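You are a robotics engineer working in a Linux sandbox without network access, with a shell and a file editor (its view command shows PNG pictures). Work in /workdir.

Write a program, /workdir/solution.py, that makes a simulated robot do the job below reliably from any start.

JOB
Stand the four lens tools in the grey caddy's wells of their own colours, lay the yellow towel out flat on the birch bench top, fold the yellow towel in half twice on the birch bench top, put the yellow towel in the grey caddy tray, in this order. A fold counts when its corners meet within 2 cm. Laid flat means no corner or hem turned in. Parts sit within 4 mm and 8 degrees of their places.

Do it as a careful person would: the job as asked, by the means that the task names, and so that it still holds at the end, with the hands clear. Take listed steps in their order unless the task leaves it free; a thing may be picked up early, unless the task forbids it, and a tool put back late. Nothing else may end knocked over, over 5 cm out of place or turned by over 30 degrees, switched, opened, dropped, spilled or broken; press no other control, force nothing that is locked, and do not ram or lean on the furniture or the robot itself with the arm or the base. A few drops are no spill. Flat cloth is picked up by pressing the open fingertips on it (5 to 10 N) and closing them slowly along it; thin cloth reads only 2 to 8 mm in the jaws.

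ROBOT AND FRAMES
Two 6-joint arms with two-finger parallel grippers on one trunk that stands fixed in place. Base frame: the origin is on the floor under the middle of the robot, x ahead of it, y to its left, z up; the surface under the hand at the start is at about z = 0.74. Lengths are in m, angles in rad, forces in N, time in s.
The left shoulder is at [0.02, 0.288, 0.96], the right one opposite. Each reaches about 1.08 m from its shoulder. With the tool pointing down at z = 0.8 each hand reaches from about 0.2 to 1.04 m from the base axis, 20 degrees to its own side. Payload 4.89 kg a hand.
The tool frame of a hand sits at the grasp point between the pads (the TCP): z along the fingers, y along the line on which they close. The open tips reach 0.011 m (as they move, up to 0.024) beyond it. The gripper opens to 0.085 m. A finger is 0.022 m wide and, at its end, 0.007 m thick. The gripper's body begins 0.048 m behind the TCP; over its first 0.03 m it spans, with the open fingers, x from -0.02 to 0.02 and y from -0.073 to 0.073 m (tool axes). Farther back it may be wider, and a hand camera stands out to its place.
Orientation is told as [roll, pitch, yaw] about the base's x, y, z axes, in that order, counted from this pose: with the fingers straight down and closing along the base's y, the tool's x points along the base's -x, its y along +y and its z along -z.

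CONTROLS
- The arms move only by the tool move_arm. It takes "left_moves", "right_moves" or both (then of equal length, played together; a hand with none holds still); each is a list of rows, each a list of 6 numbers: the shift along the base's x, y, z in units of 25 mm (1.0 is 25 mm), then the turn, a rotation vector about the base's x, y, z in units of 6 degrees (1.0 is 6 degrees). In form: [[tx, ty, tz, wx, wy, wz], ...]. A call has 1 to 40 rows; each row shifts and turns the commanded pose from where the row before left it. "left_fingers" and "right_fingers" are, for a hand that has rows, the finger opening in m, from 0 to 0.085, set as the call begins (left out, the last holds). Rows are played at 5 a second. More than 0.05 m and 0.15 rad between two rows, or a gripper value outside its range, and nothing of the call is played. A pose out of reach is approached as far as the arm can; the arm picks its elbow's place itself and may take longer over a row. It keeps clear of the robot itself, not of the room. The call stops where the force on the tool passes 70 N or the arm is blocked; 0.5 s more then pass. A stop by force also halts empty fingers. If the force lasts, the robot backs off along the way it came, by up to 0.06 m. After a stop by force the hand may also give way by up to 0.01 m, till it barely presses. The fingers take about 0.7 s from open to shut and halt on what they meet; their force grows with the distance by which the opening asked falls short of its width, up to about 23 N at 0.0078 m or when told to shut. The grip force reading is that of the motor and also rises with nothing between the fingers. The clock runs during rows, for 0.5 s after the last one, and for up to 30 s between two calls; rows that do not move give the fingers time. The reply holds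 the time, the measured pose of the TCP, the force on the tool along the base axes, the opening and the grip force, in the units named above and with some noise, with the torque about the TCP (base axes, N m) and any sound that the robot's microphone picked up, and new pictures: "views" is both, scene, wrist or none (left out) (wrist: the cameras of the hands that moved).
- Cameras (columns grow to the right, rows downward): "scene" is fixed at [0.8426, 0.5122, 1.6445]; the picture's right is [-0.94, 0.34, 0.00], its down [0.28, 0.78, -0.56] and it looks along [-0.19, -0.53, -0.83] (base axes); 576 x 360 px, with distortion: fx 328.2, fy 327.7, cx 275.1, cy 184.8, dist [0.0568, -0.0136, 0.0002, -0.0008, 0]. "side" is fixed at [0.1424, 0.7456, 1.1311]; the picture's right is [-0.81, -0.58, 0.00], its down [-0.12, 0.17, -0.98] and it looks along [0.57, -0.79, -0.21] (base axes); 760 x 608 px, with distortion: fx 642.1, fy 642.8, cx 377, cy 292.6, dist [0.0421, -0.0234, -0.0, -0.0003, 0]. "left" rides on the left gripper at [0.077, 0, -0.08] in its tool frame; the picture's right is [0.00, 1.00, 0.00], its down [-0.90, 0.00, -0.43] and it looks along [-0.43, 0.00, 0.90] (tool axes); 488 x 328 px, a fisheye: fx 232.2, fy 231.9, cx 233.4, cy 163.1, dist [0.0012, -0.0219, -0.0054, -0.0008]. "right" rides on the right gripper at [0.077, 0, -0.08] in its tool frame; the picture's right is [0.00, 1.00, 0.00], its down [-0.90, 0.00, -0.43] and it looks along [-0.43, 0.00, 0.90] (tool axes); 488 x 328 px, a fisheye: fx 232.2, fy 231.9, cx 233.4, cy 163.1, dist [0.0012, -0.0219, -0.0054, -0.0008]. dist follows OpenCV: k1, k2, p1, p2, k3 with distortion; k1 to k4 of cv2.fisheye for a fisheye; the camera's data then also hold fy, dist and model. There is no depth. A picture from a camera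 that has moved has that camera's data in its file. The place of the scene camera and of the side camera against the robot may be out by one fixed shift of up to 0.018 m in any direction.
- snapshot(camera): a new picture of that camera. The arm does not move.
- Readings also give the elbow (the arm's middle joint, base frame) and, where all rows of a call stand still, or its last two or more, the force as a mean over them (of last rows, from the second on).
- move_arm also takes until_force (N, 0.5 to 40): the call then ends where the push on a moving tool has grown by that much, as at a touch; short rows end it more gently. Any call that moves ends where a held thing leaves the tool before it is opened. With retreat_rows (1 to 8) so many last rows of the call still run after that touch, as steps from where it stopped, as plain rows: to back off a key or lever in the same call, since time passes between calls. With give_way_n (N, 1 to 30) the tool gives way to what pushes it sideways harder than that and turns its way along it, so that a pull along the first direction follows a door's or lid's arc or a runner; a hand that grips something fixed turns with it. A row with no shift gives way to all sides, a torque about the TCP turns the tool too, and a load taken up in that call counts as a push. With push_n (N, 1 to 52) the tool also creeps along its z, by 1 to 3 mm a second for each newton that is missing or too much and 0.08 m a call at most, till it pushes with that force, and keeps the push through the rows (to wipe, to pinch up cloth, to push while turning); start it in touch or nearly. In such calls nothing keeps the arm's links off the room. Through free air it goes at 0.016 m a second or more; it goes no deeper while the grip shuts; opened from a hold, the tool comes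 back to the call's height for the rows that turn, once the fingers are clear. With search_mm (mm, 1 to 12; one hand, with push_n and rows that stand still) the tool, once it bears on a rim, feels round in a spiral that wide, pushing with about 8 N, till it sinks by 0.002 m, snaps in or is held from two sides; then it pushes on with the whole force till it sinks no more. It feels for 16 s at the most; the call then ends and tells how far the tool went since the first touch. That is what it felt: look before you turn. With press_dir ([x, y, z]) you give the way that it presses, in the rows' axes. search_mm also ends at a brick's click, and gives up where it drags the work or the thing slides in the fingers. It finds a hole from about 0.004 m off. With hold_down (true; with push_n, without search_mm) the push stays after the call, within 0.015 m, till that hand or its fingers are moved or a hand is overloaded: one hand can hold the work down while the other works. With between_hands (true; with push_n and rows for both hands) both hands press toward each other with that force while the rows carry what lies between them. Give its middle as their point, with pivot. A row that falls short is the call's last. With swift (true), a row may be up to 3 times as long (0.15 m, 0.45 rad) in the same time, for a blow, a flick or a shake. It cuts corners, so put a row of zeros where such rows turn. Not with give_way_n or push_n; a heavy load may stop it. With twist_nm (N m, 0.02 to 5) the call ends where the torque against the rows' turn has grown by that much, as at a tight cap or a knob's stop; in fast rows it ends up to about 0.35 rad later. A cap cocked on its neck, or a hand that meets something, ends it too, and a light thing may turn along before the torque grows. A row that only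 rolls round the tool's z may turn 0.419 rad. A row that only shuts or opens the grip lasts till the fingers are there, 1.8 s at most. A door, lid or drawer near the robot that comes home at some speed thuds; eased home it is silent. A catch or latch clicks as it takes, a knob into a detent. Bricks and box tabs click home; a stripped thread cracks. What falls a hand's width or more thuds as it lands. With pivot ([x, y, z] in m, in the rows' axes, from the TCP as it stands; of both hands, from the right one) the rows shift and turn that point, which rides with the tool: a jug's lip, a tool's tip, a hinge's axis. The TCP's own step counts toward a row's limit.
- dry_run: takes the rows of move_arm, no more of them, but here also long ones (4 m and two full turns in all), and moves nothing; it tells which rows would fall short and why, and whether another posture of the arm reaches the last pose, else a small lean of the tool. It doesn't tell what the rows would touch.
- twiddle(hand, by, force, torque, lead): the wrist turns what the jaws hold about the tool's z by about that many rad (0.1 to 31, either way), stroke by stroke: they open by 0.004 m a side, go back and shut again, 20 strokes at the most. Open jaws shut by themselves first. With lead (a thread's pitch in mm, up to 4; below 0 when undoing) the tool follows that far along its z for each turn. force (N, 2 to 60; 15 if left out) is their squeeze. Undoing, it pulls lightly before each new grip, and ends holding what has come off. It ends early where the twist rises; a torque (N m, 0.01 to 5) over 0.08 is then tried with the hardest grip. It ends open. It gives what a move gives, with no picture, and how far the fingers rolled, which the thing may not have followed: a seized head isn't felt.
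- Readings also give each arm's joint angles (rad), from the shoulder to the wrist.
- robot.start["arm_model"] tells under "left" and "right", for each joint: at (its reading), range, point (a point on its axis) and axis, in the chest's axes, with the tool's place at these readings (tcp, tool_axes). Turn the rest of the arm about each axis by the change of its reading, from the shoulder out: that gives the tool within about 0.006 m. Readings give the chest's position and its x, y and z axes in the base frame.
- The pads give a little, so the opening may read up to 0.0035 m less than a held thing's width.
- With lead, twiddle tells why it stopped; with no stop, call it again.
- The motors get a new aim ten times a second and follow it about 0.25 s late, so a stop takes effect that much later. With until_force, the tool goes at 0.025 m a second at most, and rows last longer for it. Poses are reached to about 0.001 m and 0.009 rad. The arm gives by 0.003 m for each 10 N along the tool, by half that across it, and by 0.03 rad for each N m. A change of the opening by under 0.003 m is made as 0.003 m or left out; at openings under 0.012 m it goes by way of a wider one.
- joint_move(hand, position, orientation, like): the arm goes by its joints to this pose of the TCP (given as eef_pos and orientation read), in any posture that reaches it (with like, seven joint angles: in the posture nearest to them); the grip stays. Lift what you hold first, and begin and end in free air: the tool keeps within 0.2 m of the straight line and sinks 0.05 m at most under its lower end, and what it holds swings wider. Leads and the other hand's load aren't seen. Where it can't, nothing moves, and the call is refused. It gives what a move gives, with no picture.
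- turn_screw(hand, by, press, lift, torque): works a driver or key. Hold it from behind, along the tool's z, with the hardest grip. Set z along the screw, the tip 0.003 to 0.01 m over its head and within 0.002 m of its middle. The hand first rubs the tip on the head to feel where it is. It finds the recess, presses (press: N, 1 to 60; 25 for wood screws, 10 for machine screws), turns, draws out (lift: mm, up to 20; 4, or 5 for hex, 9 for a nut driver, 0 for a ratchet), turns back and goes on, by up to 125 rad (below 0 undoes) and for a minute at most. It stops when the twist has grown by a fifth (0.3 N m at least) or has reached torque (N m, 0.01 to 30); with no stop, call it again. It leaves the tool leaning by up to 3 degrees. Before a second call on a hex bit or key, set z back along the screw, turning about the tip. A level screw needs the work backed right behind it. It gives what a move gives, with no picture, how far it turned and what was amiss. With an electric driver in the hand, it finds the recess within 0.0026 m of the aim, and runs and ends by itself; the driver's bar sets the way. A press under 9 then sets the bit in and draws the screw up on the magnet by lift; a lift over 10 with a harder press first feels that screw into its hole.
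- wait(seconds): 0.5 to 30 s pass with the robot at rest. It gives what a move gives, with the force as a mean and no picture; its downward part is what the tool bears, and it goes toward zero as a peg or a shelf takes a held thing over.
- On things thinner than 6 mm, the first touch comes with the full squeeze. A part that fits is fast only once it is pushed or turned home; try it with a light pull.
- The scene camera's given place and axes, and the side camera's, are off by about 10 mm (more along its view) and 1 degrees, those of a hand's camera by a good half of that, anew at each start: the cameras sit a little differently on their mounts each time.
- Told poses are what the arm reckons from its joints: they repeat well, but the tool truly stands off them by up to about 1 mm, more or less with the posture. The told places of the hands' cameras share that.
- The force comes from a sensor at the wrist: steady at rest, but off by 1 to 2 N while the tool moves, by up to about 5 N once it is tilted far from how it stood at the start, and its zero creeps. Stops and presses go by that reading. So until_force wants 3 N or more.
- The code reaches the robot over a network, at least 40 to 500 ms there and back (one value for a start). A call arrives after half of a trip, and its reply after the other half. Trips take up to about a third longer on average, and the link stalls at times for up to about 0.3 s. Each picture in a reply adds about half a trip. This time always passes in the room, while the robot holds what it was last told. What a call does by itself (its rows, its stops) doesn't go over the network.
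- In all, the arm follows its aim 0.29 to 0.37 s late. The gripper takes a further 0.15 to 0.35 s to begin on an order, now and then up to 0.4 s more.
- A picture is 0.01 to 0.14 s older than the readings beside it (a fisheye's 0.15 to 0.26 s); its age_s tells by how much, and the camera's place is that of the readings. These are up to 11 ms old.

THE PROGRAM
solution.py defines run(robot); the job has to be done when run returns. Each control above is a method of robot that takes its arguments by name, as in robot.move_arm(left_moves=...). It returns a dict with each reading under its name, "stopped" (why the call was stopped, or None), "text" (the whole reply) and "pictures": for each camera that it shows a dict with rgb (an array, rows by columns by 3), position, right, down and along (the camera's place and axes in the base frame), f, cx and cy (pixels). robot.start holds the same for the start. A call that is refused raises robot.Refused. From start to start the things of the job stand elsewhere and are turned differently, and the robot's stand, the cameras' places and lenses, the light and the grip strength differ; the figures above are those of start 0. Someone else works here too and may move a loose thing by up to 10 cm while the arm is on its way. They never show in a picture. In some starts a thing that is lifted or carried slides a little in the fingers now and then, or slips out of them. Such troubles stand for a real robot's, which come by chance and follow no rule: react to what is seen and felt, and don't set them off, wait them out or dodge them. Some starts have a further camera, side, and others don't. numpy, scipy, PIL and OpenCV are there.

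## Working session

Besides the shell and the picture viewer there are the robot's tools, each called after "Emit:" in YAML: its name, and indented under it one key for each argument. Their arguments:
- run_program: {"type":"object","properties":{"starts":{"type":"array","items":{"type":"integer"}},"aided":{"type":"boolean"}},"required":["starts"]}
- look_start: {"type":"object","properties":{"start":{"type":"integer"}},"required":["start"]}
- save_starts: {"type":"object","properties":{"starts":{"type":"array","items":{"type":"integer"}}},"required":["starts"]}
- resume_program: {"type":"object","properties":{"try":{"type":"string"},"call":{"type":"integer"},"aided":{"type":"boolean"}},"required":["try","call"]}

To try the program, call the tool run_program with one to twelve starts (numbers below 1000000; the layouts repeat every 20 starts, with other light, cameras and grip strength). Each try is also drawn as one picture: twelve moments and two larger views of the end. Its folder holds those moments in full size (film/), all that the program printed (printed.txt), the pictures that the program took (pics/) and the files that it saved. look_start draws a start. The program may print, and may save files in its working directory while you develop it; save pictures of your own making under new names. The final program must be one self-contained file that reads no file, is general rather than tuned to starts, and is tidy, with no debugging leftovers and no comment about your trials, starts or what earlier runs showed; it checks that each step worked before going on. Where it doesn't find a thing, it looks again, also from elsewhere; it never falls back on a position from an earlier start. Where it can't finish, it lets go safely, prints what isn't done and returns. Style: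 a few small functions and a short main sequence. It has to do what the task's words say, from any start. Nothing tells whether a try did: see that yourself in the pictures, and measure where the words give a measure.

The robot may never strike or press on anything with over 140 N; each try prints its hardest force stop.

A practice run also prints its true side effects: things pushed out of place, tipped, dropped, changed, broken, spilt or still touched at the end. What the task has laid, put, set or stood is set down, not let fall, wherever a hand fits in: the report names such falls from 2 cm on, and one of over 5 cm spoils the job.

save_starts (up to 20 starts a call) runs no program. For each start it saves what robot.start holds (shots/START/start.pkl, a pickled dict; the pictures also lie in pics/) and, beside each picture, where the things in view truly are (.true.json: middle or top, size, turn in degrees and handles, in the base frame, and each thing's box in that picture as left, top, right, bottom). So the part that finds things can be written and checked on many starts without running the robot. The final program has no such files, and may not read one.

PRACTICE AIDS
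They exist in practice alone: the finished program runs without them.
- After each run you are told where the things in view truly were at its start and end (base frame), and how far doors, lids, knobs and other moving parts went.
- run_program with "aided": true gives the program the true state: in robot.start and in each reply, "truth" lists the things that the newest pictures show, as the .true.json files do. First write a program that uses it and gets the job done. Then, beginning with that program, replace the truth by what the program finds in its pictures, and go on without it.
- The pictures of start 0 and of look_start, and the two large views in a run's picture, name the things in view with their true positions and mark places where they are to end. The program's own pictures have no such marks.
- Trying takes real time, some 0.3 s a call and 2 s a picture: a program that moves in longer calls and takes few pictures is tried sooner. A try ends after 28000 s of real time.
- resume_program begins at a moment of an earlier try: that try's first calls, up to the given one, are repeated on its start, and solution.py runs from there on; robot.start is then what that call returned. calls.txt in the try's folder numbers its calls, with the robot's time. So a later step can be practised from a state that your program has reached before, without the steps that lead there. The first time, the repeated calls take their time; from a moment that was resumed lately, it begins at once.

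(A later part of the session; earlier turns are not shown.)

Emit:
run_program:
  starts: [138,150,142,149,145,147,131,133,135,137,140,143]
  aided: true

```text
start 138: the program ran to its end; ended at 686 s after 290 calls; force stops 0; side effects: none; picture: runs/050_start138/film.png
truly, at the start (base frame, m): blue spray bottle middle [0.447, -0.237, 0.787], turned 105.0 degrees; red blower middle [0.459, -0.072, 0.796], turned 54.0 degrees; green swab tube middle [0.541, -0.351, 0.78], turned -100.0 degrees; orange brush middle [0.473, -0.162, 0.781], turned -114.0 degrees; yellow towel middle [0.582, 0.198, 0.756], its own corners [[0.618, 0.196, 0.741], [0.672, 0.136, 0.745], [0.499, 0.199, 0.741], [0.46, 0.272, 0.741]], 32% lying open; birch bench top top [0.753, 0.3, 0.74], turned -90.0 degrees; grey caddy tray top [0.695, -0.2, 0.744], turned -90.0 degrees; grey caddy middle [0.667, -0.2, 0.753], turned -90.0 degrees; teal t-shirt middle [0.642, 0.513, 0.784], its own corners (two of the hem, then the upper outer ends) [[0.548, 0.505, 0.743], [0.652, 0.531, 0.742], [0.561, 0.384, 0.752], [0.573, 0.572, 0.741]], the middle of its top edge [0.752, 0.481, 0.745], 12% lying open
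truly, at the end (base frame, m): blue spray bottle middle [0.553, -0.115, 0.791], turned 105.0 degrees; red blower middle [0.554, -0.177, 0.8], turned 10.0 degrees; green swab tube middle [0.554, -0.236, 0.784], turned -84.0 degrees; orange brush middle [0.553, -0.289, 0.785], turned -84.0 degrees; yellow towel middle [0.611, 0.197, 0.742], its own corners [[0.762, 0.033, 0.741], [0.745, 0.328, 0.742], [0.461, 0.36, 0.743], [0.451, 0.055, 0.751]], 100% lying open; birch bench top top [0.753, 0.3, 0.74], turned -90.0 degrees; grey caddy tray top [0.695, -0.2, 0.744], turned -90.0 degrees; teal t-shirt middle [0.642, 0.513, 0.784], its own corners (two of the hem, then the upper outer ends) [[0.548, 0.505, 0.743], [0.652, 0.531, 0.742], [0.561, 0.384, 0.752], [0.573, 0.572, 0.741]], the middle of its top edge [0.752, 0.481, 0.745], 12% lying open; folded teal t-shirt middle [0.634, 0.796, 0.769], turned -89.0 degrees; grey caddy middle [0.667, -0.2, 0.753], turned -90.0 degrees; folded teal t-shirt middle [0.651, 0.801, 0.749], turned -91.0 degrees
Not done: the towel (time).

start 150: the program ran to its end; ended at 379 s after 175 calls; force stops 0; side effects: none; picture: runs/050_start150/film.png
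truly, at the start (base frame, m): blue spray bottle middle [0.482, -0.062, 0.787], turned -42.0 degrees; red blower middle [0.511, -0.243, 0.796], turned -138.0 degrees; green swab tube middle [0.58, -0.303, 0.78], turned 119.0 degrees; orange brush middle [0.521, -0.114, 0.781], turned -93.0 degrees; yellow towel middle [0.641, 0.177, 0.757], its own corners [[0.675, 0.184, 0.741], [0.739, 0.126, 0.746], [0.539, 0.121, 0.741], [0.573, 0.253, 0.741]], 29% lying open; birch bench top top [0.803, 0.35, 0.74], turned -90.0 degrees; grey caddy tray top [0.745, -0.15, 0.744], turned -90.0 degrees; teal t-shirt middle [0.692, 0.563, 0.784], its own corners (two of the hem, then the upper outer ends) [[0.598, 0.555, 0.743], [0.702, 0.581, 0.742], [0.611, 0.434, 0.752], [0.623, 0.622, 0.741]], the middle of its top edge [0.802, 0.531, 0.745], 12% lying open; grey caddy middle [0.717, -0.15, 0.753], turned -90.0 degrees
truly, at the end (base frame, m): blue spray bottle middle [0.604, -0.067, 0.791], turned -42.0 degrees; red blower middle [0.605, -0.127, 0.8], turned 177.0 degrees; green swab tube middle [0.605, -0.186, 0.784], turned 149.0 degrees; orange brush middle [0.603, -0.238, 0.785], turned -138.0 degrees; yellow towel middle [0.743, -0.17, 0.748], its own corners [[0.814, -0.096, 0.749], [0.815, -0.102, 0.747], [0.813, -0.091, 0.752], [0.816, -0.095, 0.751]], 25% lying open; birch bench top top [0.803, 0.35, 0.74], turned -90.0 degrees; grey caddy tray top [0.745, -0.15, 0.744], turned -90.0 degrees; teal t-shirt middle [0.692, 0.563, 0.784], its own corners (two of the hem, then the upper outer ends) [[0.598, 0.555, 0.743], [0.702, 0.581, 0.742], [0.611, 0.433, 0.752], [0.623, 0.622, 0.741]], the middle of its top edge [0.802, 0.531, 0.745], 12% lying open

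start 142: the program ran to its end; ended at 694 s after 271 calls; force stops 0; side effects: none; picture: runs/050_start142/film.png
truly, at the start (base frame, m): blue spray bottle middle [0.581, -0.375, 0.787], turned 29.0 degrees; red blower middle [0.516, -0.244, 0.796], turned 41.0 degrees; green swab tube middle [0.515, -0.105, 0.78], turned -79.0 degrees; orange brush middle [0.496, -0.152, 0.781], turned -84.0 degrees; yellow towel middle [0.654, 0.147, 0.758], its own corners [[0.68, 0.182, 0.741], [0.768, 0.156, 0.756], [0.586, 0.022, 0.741], [0.56, 0.18, 0.741]], 28% lying open; birch bench top top [0.802, 0.3, 0.74], turned -90.0 degrees; grey caddy tray top [0.745, -0.2, 0.744], turned -90.0 degrees; grey caddy middle [0.717, -0.2, 0.753], turned -90.0 degrees; teal t-shirt middle [0.692, 0.513, 0.784], its own corners (two of the hem, then the upper outer ends) [[0.598, 0.505, 0.743], [0.702, 0.531, 0.742], [0.611, 0.384, 0.752], [0.623, 0.572, 0.741]], the middle of its top edge [0.802, 0.481, 0.745], 12% lying open
truly, at the end (base frame, m): blue spray bottle middle [0.603, -0.116, 0.791], turned 30.0 degrees; red blower middle [0.604, -0.175, 0.8], turned 85.0 degrees; green swab tube middle [0.604, -0.236, 0.784], turned -124.0 degrees; orange brush middle [0.604, -0.287, 0.785], turned -84.0 degrees; yellow towel middle [0.595, 0.181, 0.743], its own corners [[0.507, 0.022, 0.765], [0.756, 0.041, 0.741], [0.728, 0.354, 0.741], [0.499, 0.267, 0.742]], 83% lying open; birch bench top top [0.802, 0.3, 0.74], turned -90.0 degrees; grey caddy tray top [0.745, -0.2, 0.744], turned -90.0 degrees; teal t-shirt middle [0.692, 0.512, 0.784], its own corners (two of the hem, then the upper outer ends) [[0.598, 0.505, 0.743], [0.702, 0.531,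 0.742], [0.614, 0.379, 0.752], [0.623, 0.572, 0.741]], the middle of its top edge [0.802, 0.481, 0.745], 12% lying open; folded teal t-shirt middle [0.684, 0.796, 0.769], turned -89.0 degrees; grey caddy middle [0.717, -0.2, 0.753], turned -90.0 degrees
Not done: the towel (time).

start 149: the program ran to its end; ended at 694 s after 250 calls; force stops 0; side effects: none; picture: runs/050_start149/film.png
truly, at the start (base frame, m): blue spray bottle middle [0.629, -0.163, 0.787], turned 62.0 degrees; red blower middle [0.636, -0.045, 0.796], turned 4.0 degrees; green swab tube middle [0.669, -0.275, 0.78], turned -94.0 degrees; orange brush middle [0.646, -0.097, 0.781], turned -94.0 degrees; yellow towel middle [0.849, 0.174, 0.756], its own corners [[0.881, 0.179, 0.741], [0.942, 0.126, 0.746], [0.766, 0.16, 0.741], [0.747, 0.224, 0.741]], 28% lying open; birch bench top top [0.952, 0.3, 0.74], turned -90.0 degrees; grey caddy tray top [0.895, -0.2, 0.744], turned -90.0 degrees
truly, at the end (base frame, m): blue spray bottle middle [0.753, -0.115, 0.791], turned 63.0 degrees; red blower middle [0.755, -0.175, 0.8], turned -40.0 degrees; green swab tube middle [0.755, -0.236, 0.784], turned -142.0 degrees; orange brush middle [0.755, -0.288, 0.785], turned -94.0 degrees; yellow towel middle [0.744, 0.143, 0.756], its own corners [[0.748, 0.281, 0.741], [0.805, 0.201, 0.741], [0.775, -0.02, 0.741], [0.769, 0.116, 0.744]], 29% lying open; birch bench top top [0.952, 0.3, 0.74], turned -90.0 degrees; grey caddy tray top [0.895, -0.2, 0.744], turned -90.0 degrees; teal t-shirt middle [0.842, 0.513, 0.784], its own corners (two of the hem, then the upper outer ends) [[0.748, 0.505, 0.743], [0.852, 0.531, 0.742], [0.761, 0.384, 0.752], [0.773,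 0.572, 0.741]], the middle of its top edge [0.952, 0.481, 0.745], 12% lying open
Not done: the towel (time).

start 145: the program ran to its end; ended at 543 s after 236 calls; force stops 0; side effects: none; picture: runs/050_start145/film.png
truly, at the start (base frame, m): blue spray bottle middle [0.499, -0.359, 0.787], turned -147.0 degrees; red blower middle [0.517, -0.24, 0.796], turned -113.0 degrees; green swab tube middle [0.529, -0.421, 0.78], turned -19.0 degrees; orange brush middle [0.545, -0.307, 0.781], turned -71.0 degrees; yellow towel middle [0.67, 0.032, 0.76], its own corners [[0.704, 0.076, 0.741], [0.78, 0.033, 0.76], [0.614, -0.056, 0.741], [0.579, 0.068, 0.741]], 28% lying open; birch bench top top [0.802, 0.15, 0.74], turned -90.0 degrees; grey caddy tray top [0.745, -0.35, 0.744], turned -90.0 degrees; grey caddy middle [0.717, -0.35, 0.753], turned -90.0 degrees; teal t-shirt middle [0.692, 0.363, 0.784], its own corners (two of the hem, then the upper outer ends) [[0.598, 0.355, 0.743], [0.702, 0.381, 0.742], [0.611, 0.234, 0.752], [0.623, 0.422, 0.741]], the middle of its top edge [0.802, 0.331, 0.745], 12% lying open
truly, at the end (base frame, m): blue spray bottle middle [0.605, -0.265, 0.791], turned -146.0 degrees; red blower middle [0.604, -0.325, 0.8], turned -69.0 degrees; green swab tube middle [0.605, -0.387, 0.784], turned -48.0 degrees; orange brush middle [0.604, -0.437, 0.785], turned -71.0 degrees; yellow towel middle [0.751, -0.365, 0.748], its own corners [[0.832, -0.295, 0.746], [0.832, -0.296, 0.749], [0.828, -0.305, 0.745], [0.826, -0.297, 0.745]], 26% lying open; birch bench top top [0.802, 0.15, 0.74], turned -90.0 degrees; grey caddy tray top [0.745, -0.35, 0.744], turned -90.0 degrees; teal t-shirt middle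 [0.692, 0.363, 0.784], its own corners (two of the hem, then the upper outer ends) [[0.598, 0.355, 0.743], [0.702, 0.381, 0.742], [0.615, 0.228, 0.751], [0.623, 0.422, 0.741]], the middle of its top edge [0.802, 0.331, 0.745], 12% lying open; folded teal t-shirt middle [0.683, 0.646, 0.769], turned -89.0 degrees; folded teal t-shirt middle [0.7, 0.651, 0.749], turned -91.0 degrees; grey caddy middle [0.717, -0.35, 0.753], turned -90.0 degrees

start 147: the program ran to its end; ended at 663 s after 246 calls; force stops 0; side effects: none; picture: runs/050_start147/film.png
truly, at the start (base frame, m): blue spray bottle middle [0.64, -0.453, 0.787], turned -164.0 degrees; red blower middle [0.596, -0.245, 0.796], turned -165.0 degrees; green swab tube middle [0.58, -0.427, 0.78], turned 161.0 degrees; orange brush middle [0.636, -0.33, 0.781], turned -130.0 degrees; yellow towel middle [0.738, 0.058, 0.758], its own corners [[0.756, 0.068, 0.741], [0.841, 0.018, 0.758], [0.65, -0.002, 0.741], [0.621, 0.106, 0.741]], 28% lying open; birch bench top top [0.902, 0.15, 0.74], turned -90.0 degrees; grey caddy tray top [0.845, -0.35, 0.744], turned -90.0 degrees; grey caddy middle [0.817, -0.35, 0.753], turned -90.0 degrees; teal t-shirt middle [0.792, 0.363, 0.784], its own corners (two of the hem, then the upper outer ends) [[0.698, 0.355, 0.743], [0.802, 0.381, 0.742], [0.711, 0.234, 0.752], [0.723, 0.422, 0.741]], the middle of its top edge [0.902, 0.331, 0.745], 12% lying open
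truly, at the end (base frame, m): blue spray bottle middle [0.705, -0.265, 0.791], turned -164.0 degrees; red blower middle [0.705, -0.325, 0.8], turned -121.0 degrees; green swab tube middle [0.704, -0.386, 0.784], turned 116.0 degrees; orange brush middle [0.704, -0.437, 0.785], turned -130.0 degrees; yellow towel middle [0.846, -0.36, 0.749], its own corners [[0.917, -0.285, 0.752], [0.918, -0.293, 0.747], [0.913, -0.291, 0.746], [0.914, -0.293, 0.745]], 25% lying open; birch bench top top [0.902, 0.15, 0.74], turned -90.0 degrees; grey caddy tray top [0.845, -0.35, 0.744], turned -90.0 degrees; teal t-shirt middle [0.792, 0.363, 0.784], its own corners (two of the hem, then the upper outer ends) [[0.698, 0.355, 0.743], [0.802, 0.381, 0.742], [0.713, 0.231, 0.751], [0.723, 0.422, 0.741]], the middle of its top edge [0.902, 0.331, 0.745], 12% lying open; folded teal t-shirt middle [0.783, 0.646, 0.769], turned -89.0 degrees; folded teal t-shirt middle [0.8, 0.651, 0.749], turned -91.0 degrees; grey caddy middle [0.817, -0.35, 0.753], turned -90.0 degrees

start 131: the program ran to its end; ended at 565 s after 223 calls; force stops 0; side effects: none; picture: runs/050_start131/film.png
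truly, at the start (base frame, m): blue spray bottle middle [0.567, -0.275, 0.787], turned -147.0 degrees; red blower middle [0.552, -0.123, 0.796], turned -146.0 degrees; green swab tube middle [0.56, -0.367, 0.78], turned 118.0 degrees; orange brush middle [0.576, -0.215, 0.781], turned -69.0 degrees; yellow towel middle [0.66, 0.115, 0.758], its own corners [[0.68, 0.129, 0.741], [0.761, 0.083, 0.744], [0.555, 0.069, 0.741], [0.585, 0.177, 0.742]], 25% lying open; birch bench top top [0.852, 0.25, 0.74], turned -90.0 degrees; grey caddy tray top [0.795, -0.25, 0.744], turned -90.0 degrees; grey caddy middle [0.767, -0.25, 0.753], turned -90.0 degrees; teal t-shirt middle [0.742, 0.463, 0.784], its own corners (two of the hem, then the upper outer ends) [[0.648, 0.455, 0.743], [0.752, 0.481, 0.742], [0.661, 0.334, 0.752], [0.673, 0.522, 0.741]], the middle of its top edge [0.852, 0.431, 0.745], 12% lying open
truly, at the end (base frame, m): blue spray bottle middle [0.654, -0.166, 0.791], turned -146.0 degrees; red blower middle [0.655, -0.226, 0.8], turned -101.0 degrees; green swab tube middle [0.655, -0.286, 0.784], turned 163.0 degrees; orange brush middle [0.655, -0.337, 0.785], turned -69.0 degrees; yellow towel middle [0.793, -0.265, 0.749], its own corners [[0.864, -0.188, 0.754], [0.865, -0.188, 0.746], [0.862, -0.193, 0.745], [0.864, -0.198, 0.745]], 25% lying open; birch bench top top [0.852, 0.25, 0.74], turned -90.0 degrees; grey caddy tray top [0.795, -0.25, 0.744], turned -90.0 degrees; teal t-shirt middle [0.742, 0.463, 0.784], its own corners (two of the hem, then the upper outer ends) [[0.648, 0.455, 0.743], [0.752, 0.481, 0.742], [0.661, 0.334, 0.752], [0.673, 0.522, 0.741]], the middle of its top edge [0.852, 0.431, 0.745], 12% lying open; folded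 teal t-shirt middle [0.733, 0.746, 0.769], turned -89.0 degrees; grey caddy middle [0.767, -0.25, 0.753], turned -90.0 degrees; folded teal t-shirt middle [0.75, 0.751, 0.749], turned -91.0 degrees

start 133: the program ran to its end; ended at 483 s after 186 calls; force stops 0; side effects: none; picture: runs/050_start133/film.png
truly, at the start (base frame, m): blue spray bottle middle [0.558, -0.304, 0.787], turned 125.0 degrees; red blower middle [0.545, 0.035, 0.796], turned 28.0 degrees; green swab tube middle [0.626, -0.359, 0.78], turned -171.0 degrees; orange brush middle [0.547, -0.11, 0.781], turned -106.0 degrees; yellow towel middle [0.677, 0.148, 0.76], its own corners [[0.706, 0.153, 0.741], [0.783, 0.115, 0.749], [0.581, 0.117, 0.741], [0.59, 0.189, 0.741]], 27% lying open; birch bench top top [0.853, 0.3, 0.74], turned -90.0 degrees; grey caddy tray top [0.795, -0.2, 0.744], turned -90.0 degrees; teal t-shirt middle [0.742, 0.513, 0.784], its own corners (two of the hem, then the upper outer ends) [[0.648, 0.505, 0.743], [0.752, 0.531, 0.742], [0.661, 0.384, 0.752], [0.673, 0.572, 0.741]], the middle of its top edge [0.852, 0.481, 0.745], 12% lying open; grey caddy middle [0.767, -0.2, 0.753], turned -90.0 degrees
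truly, at the end (base frame, m): blue spray bottle middle [0.656, -0.117, 0.791], turned 124.0 degrees; red blower middle [0.654, -0.177, 0.8], turned 74.0 degrees; green swab tube middle [0.654, -0.237, 0.784], turned 146.0 degrees; orange brush middle [0.655, -0.289, 0.785], turned -118.0 degrees; yellow towel middle [0.802, -0.219, 0.749], its own corners [[0.88, -0.149, 0.746], [0.879, -0.149, 0.75], [0.876, -0.159, 0.745], [0.877, -0.151, 0.745]], 25% lying open; birch bench top top [0.853, 0.3, 0.74], turned -90.0 degrees; grey caddy tray top [0.795, -0.2, 0.744], turned -90.0 degrees; teal t-shirt middle [0.742, 0.513, 0.784], its own corners (two of the hem, then the upper outer ends) [[0.648, 0.505, 0.743], [0.752, 0.531, 0.742], [0.661, 0.384, 0.752], [0.673, 0.572, 0.741]], the middle of its top edge [0.852, 0.481, 0.745], 12% lying open

start 135: the program ran to its end; ended at 467 s after 184 calls; force stops 0; side effects: none; picture: runs/050_start135/film.png
truly, at the start (base frame, m): blue spray bottle middle [0.539, 0.073, 0.787], turned 121.0 degrees; red blower middle [0.566, -0.055, 0.796], turned -99.0 degrees; green swab tube middle [0.547, -0.256, 0.78], turned -64.0 degrees; orange brush middle [0.588, -0.157, 0.781], turned -117.0 degrees; yellow towel middle [0.761, 0.135, 0.757], its own corners [[0.784, 0.139, 0.741], [0.867, 0.099, 0.743], [0.645, 0.084, 0.741], [0.645, 0.186, 0.742]], 29% lying open; birch bench top top [0.852, 0.35, 0.74], turned -90.0 degrees; grey caddy tray top [0.795, -0.15, 0.744], turned -90.0 degrees; grey caddy middle [0.767, -0.15, 0.753], turned -90.0 degrees; teal t-shirt middle [0.742, 0.563, 0.784], its own corners (two of the hem, then the upper outer ends) [[0.648, 0.555, 0.743], [0.752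, 0.581, 0.742], [0.661, 0.434, 0.752], [0.673, 0.622, 0.741]], the middle of its top edge [0.852, 0.531, 0.745], 12% lying open
truly, at the end (base frame, m): blue spray bottle middle [0.655, -0.066, 0.791], turned 121.0 degrees; red blower middle [0.655, -0.126, 0.8], turned -54.0 degrees; green swab tube middle [0.654, -0.186, 0.784], turned -108.0 degrees; orange brush middle [0.654, -0.238, 0.785], turned -117.0 degrees; yellow towel middle [0.8, -0.154, 0.749], its own corners [[0.875, -0.087, 0.755], [0.875, -0.086, 0.759], [0.872, -0.092, 0.745], [0.873, -0.087, 0.754]], 25% lying open; birch bench top top [0.852, 0.35, 0.74], turned -90.0 degrees; grey caddy tray top [0.795, -0.15, 0.744], turned -90.0 degrees; teal t-shirt middle [0.742, 0.563, 0.784], its own corners (two of the hem, then the upper outer ends) [[0.648, 0.555, 0.743], [0.752, 0.581, 0.742], [0.662, 0.432, 0.752], [0.673, 0.622, 0.741]], the middle of its top edge [0.852, 0.531, 0.745], 12% lying open

start 137: the program ran to its end; ended at 666 s after 271 calls; force stops 0; side effects: none; picture: runs/050_start137/film.png
truly, at the start (base frame, m): blue spray bottle middle [0.62, -0.241, 0.787], turned -90.0 degrees; red blower middle [0.626, -0.099, 0.796], turned -94.0 degrees; green swab tube middle [0.611, -0.304, 0.78], turned 60.0 degrees; orange brush middle [0.639, -0.165, 0.781], turned -110.0 degrees; yellow towel middle [0.707, 0.179, 0.757], its own corners [[0.732, 0.197, 0.741], [0.818, 0.189, 0.748], [0.632, 0.134, 0.741], [0.561, 0.206, 0.746]], 31% lying open; birch bench top top [0.902, 0.3, 0.74], turned -90.0 degrees; grey caddy tray top [0.845, -0.2, 0.744], turned -90.0 degrees; grey caddy middle [0.817, -0.2, 0.753], turned -90.0 degrees;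 teal t-shirt middle [0.791, 0.513, 0.784], its own corners (two of the hem, then the upper outer ends) [[0.698, 0.505, 0.743], [0.802, 0.531, 0.742], [0.711, 0.384, 0.752], [0.723, 0.572, 0.741]], the middle of its top edge [0.902, 0.481, 0.745], 12% lying open
truly, at the end (base frame, m): blue spray bottle middle [0.705, -0.116, 0.791], turned -90.0 degrees; red blower middle [0.704, -0.176, 0.8], turned -139.0 degrees; green swab tube middle [0.704, -0.236, 0.784], turned 76.0 degrees; orange brush middle [0.704, -0.288, 0.785], turned -110.0 degrees; yellow towel middle [0.708, 0.163, 0.743], its own corners [[0.628, 0.301, 0.759], [0.854, 0.317, 0.741], [0.854, 0.001, 0.741], [0.609, 0.041, 0.742]], 85% lying open; birch bench top top [0.902, 0.3, 0.74], turned -90.0 degrees; grey caddy tray top [0.845, -0.2, 0.744], turned -90.0 degrees; teal t-shirt middle [0.791, 0.513, 0.784], its own corners (two of the hem, then the upper outer ends) [[0.698, 0.505, 0.743], [0.802, 0.531, 0.742], [0.711, 0.384, 0.752], [0.723, 0.572, 0.741]], the middle of its top edge [0.902, 0.481, 0.745], 12% lying open
Not done: the towel (time).

start 140: the program ran to its end; ended at 463 s after 184 calls; force stops 0; side effects: none; picture: runs/050_start140/film.png
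truly, at the start (base frame, m): blue spray bottle middle [0.579, -0.444, 0.787], turned 146.0 degrees; red blower middle [0.56, -0.193, 0.796], turned 10.0 degrees; green swab tube middle [0.591, -0.332, 0.78], turned -180.0 degrees; orange brush middle [0.577, -0.288, 0.781], turned -118.0 degrees; yellow towel middle [0.748, 0.044, 0.758], its own corners [[0.78, 0.047, 0.741], [0.851, 0.005, 0.751], [0.65, 0.012, 0.741], [0.66, 0.116, 0.747]], 25% lying open; birch bench top top [0.852, 0.2, 0.74], turned -90.0 degrees; grey caddy tray top [0.795, -0.3, 0.744], turned -90.0 degrees; teal t-shirt middle [0.742, 0.413, 0.784], its own corners (two of the hem, then the upper outer ends) [[0.648, 0.405, 0.743], [0.752, 0.431, 0.742], [0.661, 0.284, 0.752], [0.673, 0.472, 0.741]], the middle of its top edge [0.852, 0.381, 0.745], 12% lying open; grey caddy middle [0.767, -0.3, 0.753], turned -90.0 degrees
truly, at the end (base frame, m): blue spray bottle middle [0.654, -0.215, 0.791], turned 146.0 degrees; red blower middle [0.653, -0.274, 0.8], turned 54.0 degrees; green swab tube middle [0.654, -0.336, 0.784], turned -135.0 degrees; orange brush middle [0.655, -0.388, 0.785], turned -118.0 degrees; yellow towel middle [0.796, -0.315, 0.749], its own corners [[0.866, -0.24, 0.759], [0.87, -0.241, 0.748], [0.869, -0.242, 0.746], [0.87, -0.247, 0.745]], 25% lying open; birch bench top top [0.852, 0.2, 0.74], turned -90.0 degrees; grey caddy tray top [0.795, -0.3, 0.744], turned -90.0 degrees; teal t-shirt middle [0.742, 0.413, 0.784], its own corners (two of the hem, then the upper outer ends) [[0.648, 0.405, 0.743], [0.752, 0.431, 0.742], [0.662, 0.282, 0.751], [0.673, 0.472, 0.741]], the middle of its top edge [0.852, 0.381, 0.745], 12% lying open; folded teal t-shirt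 middle [0.733, 0.696, 0.769], turned -89.0 degrees; folded teal t-shirt middle [0.75, 0.701, 0.749], turned -91.0 degrees; grey caddy middle [0.767, -0.3, 0.753], turned -90.0 degrees

start 143: the program ran to its end; ended at 444 s after 172 calls; force stops 0; side effects: none; picture: runs/050_start143/film.png
truly, at the start (base frame, m): blue spray bottle middle [0.567, -0.195, 0.787], turned -32.0 degrees; red blower middle [0.585, -0.023, 0.796], turned 179.0 degrees; green swab tube middle [0.59, -0.264, 0.78], turned 180.0 degrees; orange brush middle [0.575, -0.099, 0.781], turned -94.0 degrees; yellow towel middle [0.667, 0.254, 0.759], its own corners [[0.696, 0.252, 0.741], [0.749, 0.202, 0.744], [0.563, 0.22, 0.741], [0.621, 0.34, 0.741]], 24% lying open; birch bench top top [0.853, 0.35, 0.74], turned -90.0 degrees; grey caddy tray top [0.795, -0.15, 0.744], turned -90.0 degrees; grey caddy middle [0.767, -0.15, 0.753], turned -90.0 degrees; teal t-shirt middle [0.742, 0.563, 0.784], its own corners (two of the hem, then the upper outer ends) [[0.648, 0.555, 0.743], [0.752, 0.581, 0.742], [0.661, 0.434, 0.752], [0.673, 0.622, 0.741]], the middle of its top edge [0.852, 0.531, 0.745], 12% lying open
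truly, at the end (base frame, m): blue spray bottle middle [0.654, -0.065, 0.791], turned -33.0 degrees; red blower middle [0.653, -0.126, 0.8], turned 134.0 degrees; green swab tube middle [0.655, -0.186, 0.784], turned 150.0 degrees; orange brush middle [0.654, -0.238, 0.785], turned -94.0 degrees; yellow towel middle [0.797, -0.162, 0.748], its own corners [[0.87, -0.091, 0.746], [0.872, -0.094, 0.745], [0.873, -0.087, 0.75], [0.875, -0.09, 0.75]], 26% lying open; birch bench top top [0.853, 0.35, 0.74], turned -90.0 degrees; grey caddy tray top [0.795, -0.15, 0.744], turned -90.0 degrees; teal t-shirt middle [0.742, 0.562, 0.784], its own corners (two of the hem, then the upper outer ends) [[0.648, 0.555, 0.743], [0.752, 0.581, 0.742], [0.665, 0.428, 0.751], [0.673, 0.622, 0.741]], the middle of its top edge [0.852, 0.531, 0.745], 12% lying open
```

```bash
cd /workdir/dev; python3 st.py 050 2>&1 | cut -c1-260; grep -H "FOLD\|REPORT tray\|REPORT rough" ../runs/050_*/dbg.txt | sed 's/.*start//; s/dbg.txt//' | cut -c1-170
```

```text
131:  o. g. b. r. feet(1 3 1 0) 0.24 D 0.61 D 0.72 D 0.77 0.93 miss D 0.81 1.01* 1.02*
     FOLD1 t=449 sides 162 318 159 309 gaps 7 3 12 5 [9, 11], 0.754 0 {}
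     FOLD2 t=484 sides 163 158 159 157 gaps 4 4 2 2 [5, 6, 8, 9, 15, 16], 0.756 0 {}
     feet(1 4 2 0) tray [-0.0897, -0.0921] [0.0772, 0.0702] ('TRUE', [5, 6, 7, 11, 11, 16], 0.767) tray [-0.09, -0.0957] [0.0769, 0.0642] ('TRUE', [5, 6, 8, 10, 10, 13], 0.764)
     FOLD2 t=555 sides 154 161 157 160 gaps 4 2 2 6 [5, 6, 8, 10, 10, 13], 0.764 0 {}
     feet(1 3 2 1)
133:  o. g... b.. r. feet(2 1 2 1) 0.26 D 0.65 D 0.72 D 0.85 1.01*
     FOLD1 t=363 sides 158 316 158 314 gaps 2 0 0 5 [10, 15], 0.754 0 {}
     FOLD2 t=399 sides 160 159 161 160 gaps 4 3 3 4 [3, 4, 5, 5, 7, 7], 0.757 0 {}
     feet(2 2 2 0) tray [-0.08, -0.1006] [0.0823, 0.0608] ('TRUE', [3, 5, 6, 7, 12, 13], 0.766) tray [-0.0804, -0.1023] [0.0834, 0.0594] ('TRUE', [4, 4, 6, 8, 11, 12], 0.766)
     FOLD2 t=472 sides 148 158 158 160 gaps 4 1 1 5 [4, 4, 6, 8, 11, 12], 0.766 0 {}
     feet(2 1 2 1)
135:  o. g... b. r. feet(1 2 2 1) 0.28 D 0.52 D 0.65 D 0.84 1.01*
     FOLD1 t=350 sides 161 316 157 313 gaps 5 1 1 4 [9, 13], 0.753 0 {}
     FOLD2 t=387 sides 160 160 162 162 gaps 4 2 1 2 [4, 4, 9, 12, 13, 14], 0.757 0 {}
     feet(1 2 3 2) tray [-0.0806, -0.0865] [0.0797, 0.077] ('TRUE', [1, 2, 3, 6, 6, 7], 0.76) tray [-0.0803, -0.0895] [0.0822, 0.0738] ('TRUE', [2, 4, 5, 10, 12, 16], 0.767)
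     FOLD2 t=457 sides 153 158 164 159 gaps 2 4 4 7 [2, 4, 5, 10, 12, 16], 0.767 0 {}
     feet(1 3 2 1)
137:  o... g. b. r. feet(0 3 3 1) 0.30 D 0.58 D 0.66 D 0.74 D 0.63 D 0.63 D 0.79 1.01 1.02 miss D 0.76 1.00 1.02 D 0.89 1.02 1.03 D 0.85 GIVEUP time
138:  o... g. b. r. feet(1 3 2 2) 0.32 miss D 0.43 D 0.29 D 0.43 D 0.41 D 0.61 D 0.62 D 0.64 D 0.67 D 0.66 D 0.65 D 0.64 D 0.71 miss D 0.84 1.01 1.02 GIVEUP time
140:  o. g... b. r. feet(2 2 3 0) 0.25 D 0.28 D 0.59 D 0.84 1.00*
     FOLD1 t=351 sides 157 309 159 309 gaps 2 1 2 5 [7, 11], 0.752 0 {}
     FOLD2 t=385 sides 158 159 159 160 gaps 2 2 3 2 [3, 7, 8, 8, 12, 12], 0.754 0 {}
     feet(2 2 2 0) tray [-0.0853, -0.0902] [0.0789, 0.0695] ('TRUE', [2, 6, 7, 8, 9, 14], 0.769) tray [-0.0859, -0.0949] [0.0784, 0.0617] ('TRUE', [2, 5, 7, 12, 13, 16], 0.769)
     FOLD2 t=455 sides 149 160 144 157 gaps 2 1 3 4 [2, 5, 7, 12, 13, 16], 0.769 0 {}
     feet(2 2 2 0)
142:  o. g. b... r. feet(1 3 1 1) 0.26 D 0.59 D 0.65 D 0.85 1.01*
     FOLD1 t=357 sides 160 317 158 314 gaps 4 2 2 4 [5, 15], 0.753 0 {}
     FOLD2 t=393 sides 161 163 161 161 gaps 5 3 3 2 [5, 7, 7, 11, 12, 14], 0.759 0 {}
     feet(1 3 2 1) tray [-0.0821, -0.0941] [0.0841, 0.0678] ('TRUE', [3, 5, 6, 8, 9, 11], 0.764) tray [-0.0834, -0.0978] [0.0868, 0.0643] ('TRUE', [4, 5, 5, 6, 9, 9], 0.765)
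     FOLD2 t=464 sides 139 157 160 164 gaps 4 1 1 11 [4, 5, 5, 6, 9, 9], 0.765 0 {}
     0.25 0.18 0.33 D 0.86 1.00 1.00 miss D 0.84 GIVEUP time
143:  o. g. b. r. feet(1 3 3 0) 0.24 D 0.47 D 0.81 1.00* 1.01*
     FOLD1 t=330 sides 161 320 158 307 gaps 4 2 4 5 [4, 9], 0.752 0 {}
     FOLD2 t=364 sides 164 162 160 159 gaps 7 3 3 3 [2, 4, 9, 10, 11, 13], 0.761 0 {}
     feet(2 4 3 0) tray [-0.0837, -0.0938] [0.0788, 0.069] ('TRUE', [3, 5, 5, 5, 6, 8], 0.764) tray [-0.0842, -0.0967] [0.0794, 0.0661] ('TRUE', [4, 4, 6, 6, 7, 9], 0.763)
     FOLD2 t=434 sides 154 157 155 161 gaps 3 1 1 6 [4, 4, 6, 6, 7, 9], 0.763 0 {}
     feet(2 3 3 0)
145:  o. g. b. r. feet(1 3 4 2) 0.27 D 0.62 D 0.77 1.01 1.02 D 0.32 D 0.80 1.01 1.02*
     FOLD1 t=440 sides 160 315 158 315 gaps 2 2 1 5 [4, 17], 0.754 0 {}
     FOLD2 t=471 sides 162 160 162 161 gaps 3 3 4 3 [3, 4, 5, 8, 10, 12], 0.758 0 {}
     feet(1 3 3 1) tray [-0.0854, -0.0984] [0.082, 0.0715] ('TRUE', [5, 6, 7, 8, 10, 14], 0.762) tray [-0.0861, -0.1006] [0.082, 0.0691] ('TRUE', [3, 6, 7, 8, 11, 11], 0.762)
     FOLD2 t=535 sides 152 157 158 160 gaps 2 1 1 7 [3, 6, 7, 8, 11, 11], 0.762 0 {}
     feet(1 3 3 1)
147:  o. g. b. r. feet(-1 4 3 1) 0.28 D 0.49 miss D 0.69 D 0.82 1.01 1.02 miss D 0.78 0.97 0.97 1.02*
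     FOLD1 t=543 sides 158 308 161 318 gaps 2 1 3 6 [5, 6], 0.752 0 {}
     FOLD2 t=579 sides 159 163 160 162 gaps 4 1 2 3 [3, 4, 5, 5, 7, 8], 0.756 0 {}
     feet(0 3 4 1) tray [-0.0901, -0.0891] [0.0798, 0.0741] ('TRUE', [2, 4, 5, 8, 10, 10], 0.763) tray [-0.0901, -0.0912] [0.08, 0.0679] ('TRUE', [2, 4, 5, 9, 9, 11], 0.767)
     FOLD2 t=653 sides 148 152 160 166 gaps 4 0 1 10 [2, 4, 5, 9, 9, 11], 0.767 0 {}
     feet(-2 3 3 1)
149:  o. g.. b... r. feet(2 3 2 1) 0.28 0.22 D 0.35 D 0.42 D 0.43 D 0.42 miss D 0.71 D 0.67 miss D 0.71 D 0.71 D 0.73 0.75 D 0.28 GIVEUP time
150:  o... g. b. r. feet(1 3 3 1) 0.28 D 0.47 D 0.81 1.01*
     FOLD1 t=281 sides 159 315 158 312 gaps 4 3 7 9 [2, 8], 0.754 0 {}
     FOLD2 t=310 sides 161 158 158 155 gaps 2 4 2 3 [5, 6, 9, 10, 10, 13], 0.756 0 {}
     feet(1 3 2 1) tray [-0.0876, -0.0944] [0.0764, 0.0665] ('TRUE', [2, 8, 9, 9, 11, 19], 0.765) tray [-0.0874, -0.0997] [0.0755, 0.059] ('TRUE', [3, 5, 6, 6, 8, 12], 0.761)
     FOLD2 t=371 sides 152 158 158 156 gaps 1 2 1 6 [3, 5, 6, 6, 8, 12], 0.761 0 {}
     feet(1 3 3 1)
131/:REPORT rough 1 0.014999999664723873
131/:FOLD1 [0.1615, 0.3185, 0.1588, 0.3088] [0.0073, 0.0026, 0.0117, 0.0049] ('TRUE', [9, 11], 0.754) [0] {}
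131/:REPORT rough 2 0.025699999183416367
131/:FOLD2 [0.1627, 0.1577, 0.1586, 0.1572] [0.0035, 0.0038, 0.0022, 0.0025] ('TRUE', [5, 6, 8, 9, 15, 16], 0.756) [0] {}
131/:REPORT tray [-0.0897, -0.0921] [0.0772, 0.0702] ('TRUE', [5, 6, 7, 11, 11, 16], 0.767)
131/:REPORT tray [-0.09, -0.0957] [0.0769, 0.0642] ('TRUE', [5, 6, 8, 10, 10, 13], 0.764)
131/:FOLD2 [0.1543, 0.161, 0.1567, 0.1596] [0.0039, 0.0017, 0.0019, 0.0058] ('TRUE', [5, 6, 8, 10, 10, 13], 0.764) [0] {}
133/:REPORT rough 1 0.012900000438094139
133/:FOLD1 [0.1583, 0.3157, 0.1578, 0.3137] [0.0025, 0.0001, 0.0002, 0.005] ('TRUE', [10, 15], 0.754) [0] {}
133/:REPORT rough 2 0.012900000438094139
133/:FOLD2 [0.16, 0.1593, 0.1611, 0.1601] [0.0042, 0.003, 0.0033, 0.0036] ('TRUE', [3, 4, 5, 5, 7, 7], 0.757) [0] {}
133/:REPORT tray [-0.08, -0.1006] [0.0823, 0.0608] ('TRUE', [3, 5, 6, 7, 12, 13], 0.766)
133/:REPORT tray [-0.0804, -0.1023] [0.0834, 0.0594] ('TRUE', [4, 4, 6, 8, 11, 12], 0.766)
133/:FOLD2 [0.1485, 0.1576, 0.1579, 0.1599] [0.0036, 0.001, 0.0014, 0.0051] ('TRUE', [4, 4, 6, 8, 11, 12], 0.766) [0] {}
135/:REPORT rough 1 0.020999999716877937
135/:FOLD1 [0.1613, 0.3163, 0.1572, 0.3128] [0.0049, 0.0009, 0.0009, 0.0037] ('TRUE', [9, 13], 0.753) [0] {}
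135/:REPORT rough 2 0.016699999570846558
135/:FOLD2 [0.1598, 0.1604, 0.1616, 0.1619] [0.0038, 0.0024, 0.001, 0.0021] ('TRUE', [4, 4, 9, 12, 13, 14], 0.757) [0] {}
135/:REPORT tray [-0.0806, -0.0865] [0.0797, 0.077] ('TRUE', [1, 2, 3, 6, 6, 7], 0.76)
135/:REPORT tray [-0.0803, -0.0895] [0.0822, 0.0738] ('TRUE', [2, 4, 5, 10, 12, 16], 0.767)
135/:FOLD2 [0.1534, 0.1577, 0.1639, 0.1594] [0.0023, 0.0039, 0.0036, 0.0066] ('TRUE', [2, 4, 5, 10, 12, 16], 0.767) [0] {}
140/:REPORT rough 1 0.017400000244379044
140/:FOLD1 [0.1567, 0.3092, 0.1592, 0.3089] [0.0024, 0.0008, 0.0016, 0.0053] ('TRUE', [7, 11], 0.752) [0] {}
140/:REPORT rough 2 0.020400000736117363
140/:FOLD2 [0.1584, 0.1586, 0.1589, 0.1602] [0.0025, 0.0024, 0.0026, 0.002] ('TRUE', [3, 7, 8, 8, 12, 12], 0.754) [0] {}
140/:REPORT tray [-0.0853, -0.0902] [0.0789, 0.0695] ('TRUE', [2, 6, 7, 8, 9, 14], 0.769)
140/:REPORT tray [-0.0859, -0.0949] [0.0784, 0.0617] ('TRUE', [2, 5, 7, 12, 13, 16], 0.769)
140/:FOLD2 [0.1494, 0.1595, 0.1437, 0.1568] [0.0019, 0.0009, 0.0033, 0.004] ('TRUE', [2, 5, 7, 12, 13, 16], 0.769) [0] {}
142/:REPORT rough 1 0.018400000408291817
142/:FOLD1 [0.1596, 0.3171, 0.158, 0.3137] [0.0043, 0.0023, 0.0021, 0.0041] ('TRUE', [5, 15], 0.753) [0] {}
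142/:REPORT rough 2 0.01640000008046627
142/:FOLD2 [0.1608, 0.1631, 0.1612, 0.1609] [0.0051, 0.0031, 0.0027, 0.0016] ('TRUE', [5, 7, 7, 11, 12, 14], 0.759) [0] {}
142/:REPORT tray [-0.0821, -0.0941] [0.0841, 0.0678] ('TRUE', [3, 5, 6, 8, 9, 11], 0.764)
142/:REPORT tray [-0.0834, -0.0978] [0.0868, 0.0643] ('TRUE', [4, 5, 5, 6, 9, 9], 0.765)
142/:FOLD2 [0.1394, 0.157, 0.1596, 0.1642] [0.0042, 0.001, 0.0008, 0.0106] ('TRUE', [4, 5, 5, 6, 9, 9], 0.765) [0] {}
143/:REPORT rough 1 0.0142000000923872
143/:FOLD1 [0.1608, 0.3204, 0.1581, 0.3069] [0.0038, 0.0022, 0.0041, 0.0052] ('TRUE', [4, 9], 0.752) [0] {}
143/:REPORT rough 2 0.0142000000923872
143/:FOLD2 [0.1635, 0.1624, 0.1595, 0.1594] [0.0068, 0.0027, 0.0033, 0.0029] ('TRUE', [2, 4, 9, 10, 11, 13], 0.761) [0] {}
143/:REPORT tray [-0.0837, -0.0938] [0.0788, 0.069] ('TRUE', [3, 5, 5, 5, 6, 8], 0.764)
143/:REPORT tray [-0.0842, -0.0967] [0.0794, 0.0661] ('TRUE', [4, 4, 6, 6, 7, 9], 0.763)
143/:FOLD2 [0.1536, 0.157, 0.155, 0.1612] [0.0034, 0.0007, 0.0013, 0.0064] ('TRUE', [4, 4, 6, 6, 7, 9], 0.763) [0] {}
145/:REPORT rough 1 0.0142000000923872
145/:FOLD1 [0.1603, 0.3146, 0.1577, 0.3153] [0.0017, 0.0015, 0.0008, 0.0053] ('TRUE', [4, 17], 0.754) [0] {}
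145/:REPORT rough 2 0.014700000174343586
145/:FOLD2 [0.1625, 0.1595, 0.1624, 0.1609] [0.0031, 0.0031, 0.0043, 0.0034] ('TRUE', [3, 4, 5, 8, 10, 12], 0.758) [0] {}
145/:REPORT tray [-0.0854, -0.0984] [0.082, 0.0715] ('TRUE', [5, 6, 7, 8, 10, 14], 0.762)
145/:REPORT tray [-0.0861, -0.1006] [0.082, 0.0691] ('TRUE', [3, 6, 7, 8, 11, 11], 0.762)
145/:FOLD2 [0.1519, 0.1566, 0.1584, 0.1597] [0.0022, 0.0007, 0.0014, 0.0073] ('TRUE', [3, 6, 7, 8, 11, 11], 0.762) [0] {}
147/:REPORT rough 1 0.01510000042617321
147/:FOLD1 [0.1585, 0.3084, 0.1613, 0.3185] [0.0022, 0.0007, 0.003, 0.006] ('TRUE', [5, 6], 0.752) [0] {}
147/:REPORT rough 2 0.016200000420212746
147/:FOLD2 [0.1589, 0.1628, 0.1604, 0.1617] [0.0043, 0.0013, 0.0021, 0.0027] ('TRUE', [3, 4, 5, 5, 7, 8], 0.756) [0] {}
147/:REPORT tray [-0.0901, -0.0891] [0.0798, 0.0741] ('TRUE', [2, 4, 5, 8, 10, 10], 0.763)
147/:REPORT tray [-0.0901, -0.0912] [0.08, 0.0679] ('TRUE', [2, 4, 5, 9, 9, 11], 0.767)
147/:FOLD2 [0.148, 0.1525, 0.1604, 0.1662] [0.004, 0.0003, 0.0007, 0.0096] ('TRUE', [2, 4, 5, 9, 9, 11], 0.767) [0] {}
150/:REPORT rough 1 0.012799999676644802
150/:FOLD1 [0.1591, 0.3151, 0.1577, 0.3116] [0.0037, 0.0026, 0.0067, 0.0091] ('TRUE', [2, 8], 0.754) [0] {}
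150/:REPORT rough 2 0.01510000042617321
150/:FOLD2 [0.161, 0.1579, 0.1585, 0.1554] [0.002, 0.0042, 0.0023, 0.0028] ('TRUE', [5, 6, 9, 10, 10, 13], 0.756) [0] {}
150/:REPORT tray [-0.0876, -0.0944] [0.0764, 0.0665] ('TRUE', [2, 8, 9, 9, 11, 19], 0.765)
150/:REPORT tray [-0.0874, -0.0997] [0.0755, 0.059] ('TRUE', [3, 5, 6, 6, 8, 12], 0.761)
150/:FOLD2 [0.1524, 0.1582, 0.1582, 0.1559] [0.0014, 0.0017, 0.0008, 0.0059] ('TRUE', [3, 5, 6, 6, 8, 12], 0.761) [0] {}
```

```bash
cd /workdir/dev; cat rounds.py | head -60; python3 rounds.py 050 137,147,145,142 0.55 10
```

```text
import sys,pickle,glob; sys.path.insert(0,'..')
from mont import *
dbg=print; keep=lambda *a,**k:None
exec(''.join(open(f).read() for f in 'p1_core.py p2_rig.py p3_tools.py p4_cloth.py'.split()))
def topdown(v,c,half=0.26,res=0.002,z=0.003):
    a=np.arange(half,-half,-res); X,Y=np.meshgrid(c[0]+a,c[1]+a,indexing='ij')
    im=sample(np.ascontiguousarray(v.picture['rgb'][...,::-1]),v.project(np.dstack([X,Y,np.full(X.shape,TABLE+z)]))).copy()
    f=lambda p:(int(round((c[1]+half-p[1])/res)),int(round((c[0]+half-p[0])/res)))
    return im,f
def towel(st): return next((t for t in st.get('truth') or [] if t['name']=='yellow towel'),None)
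def panels(run,half=0.23,res=0.002):
    L=pickle.load(open(run+'/log.pkl','rb')); out=[]; lab=[]; last=None
    m=[e for e in L if e['tag']=='mounts'][0]
    for e in L:
        if e['tag']=='pic' and 'left' in e['st']['pictures']: last=e
        if e['tag']=='plan':
            v=View(last['st']['pictures']['left'],m['mounts']['left']); o=e['outline']
            im,f=topdown(v,(o.max(0)+o.min(0))/2,half,res)
            t=towel(last['st'])
            if t:
                for k,p in enumerate(t['own_corners']): cv2.circle(im,f(p),3,(0,0,255),1)
            for h,p in e['plans'].items():
                d=(p['rotation']@[0,p['opening']/2,0])[:2]; cv2.line(im,f(p['xy']-d),f(p['xy']+d),(255,0,0) if h=='left' else (0,140,0),2)
            out.append(im); lab.append('%s #%d %.2f/%.2f'%(run.split('start')[-1],last['n'],cover(o),t['lies_open'] if t else 0))
    return out,lab
if __name__=='__main__':
    runs=sorted(glob.glob('../runs/%s_start*'%sys.argv[1]),key=lambda r:int(r.split('start')[-1].split('_')[0]))
    if len(sys.argv)>2: runs=[r for r in runs if r.split('start')[-1] in sys.argv[2].split(',')]
    P=[panels(r) for r in runs]; P=[p for p in P if p[0]]; n=min(int(sys.argv[4]) if len(sys.argv)>4 else 10,max(len(p[0]) for p in P)); ims=[];labs=[]
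    for o,l in P:
        pad=(-len(o))%n; ims+=o+[np.zeros((9,9,3),np.uint8)]*pad; labs+=l+['']*pad
    mont(ims,'/tmp/a.png',n,float(sys.argv[3]) if len(sys.argv)>3 else 0.85,labs)
```

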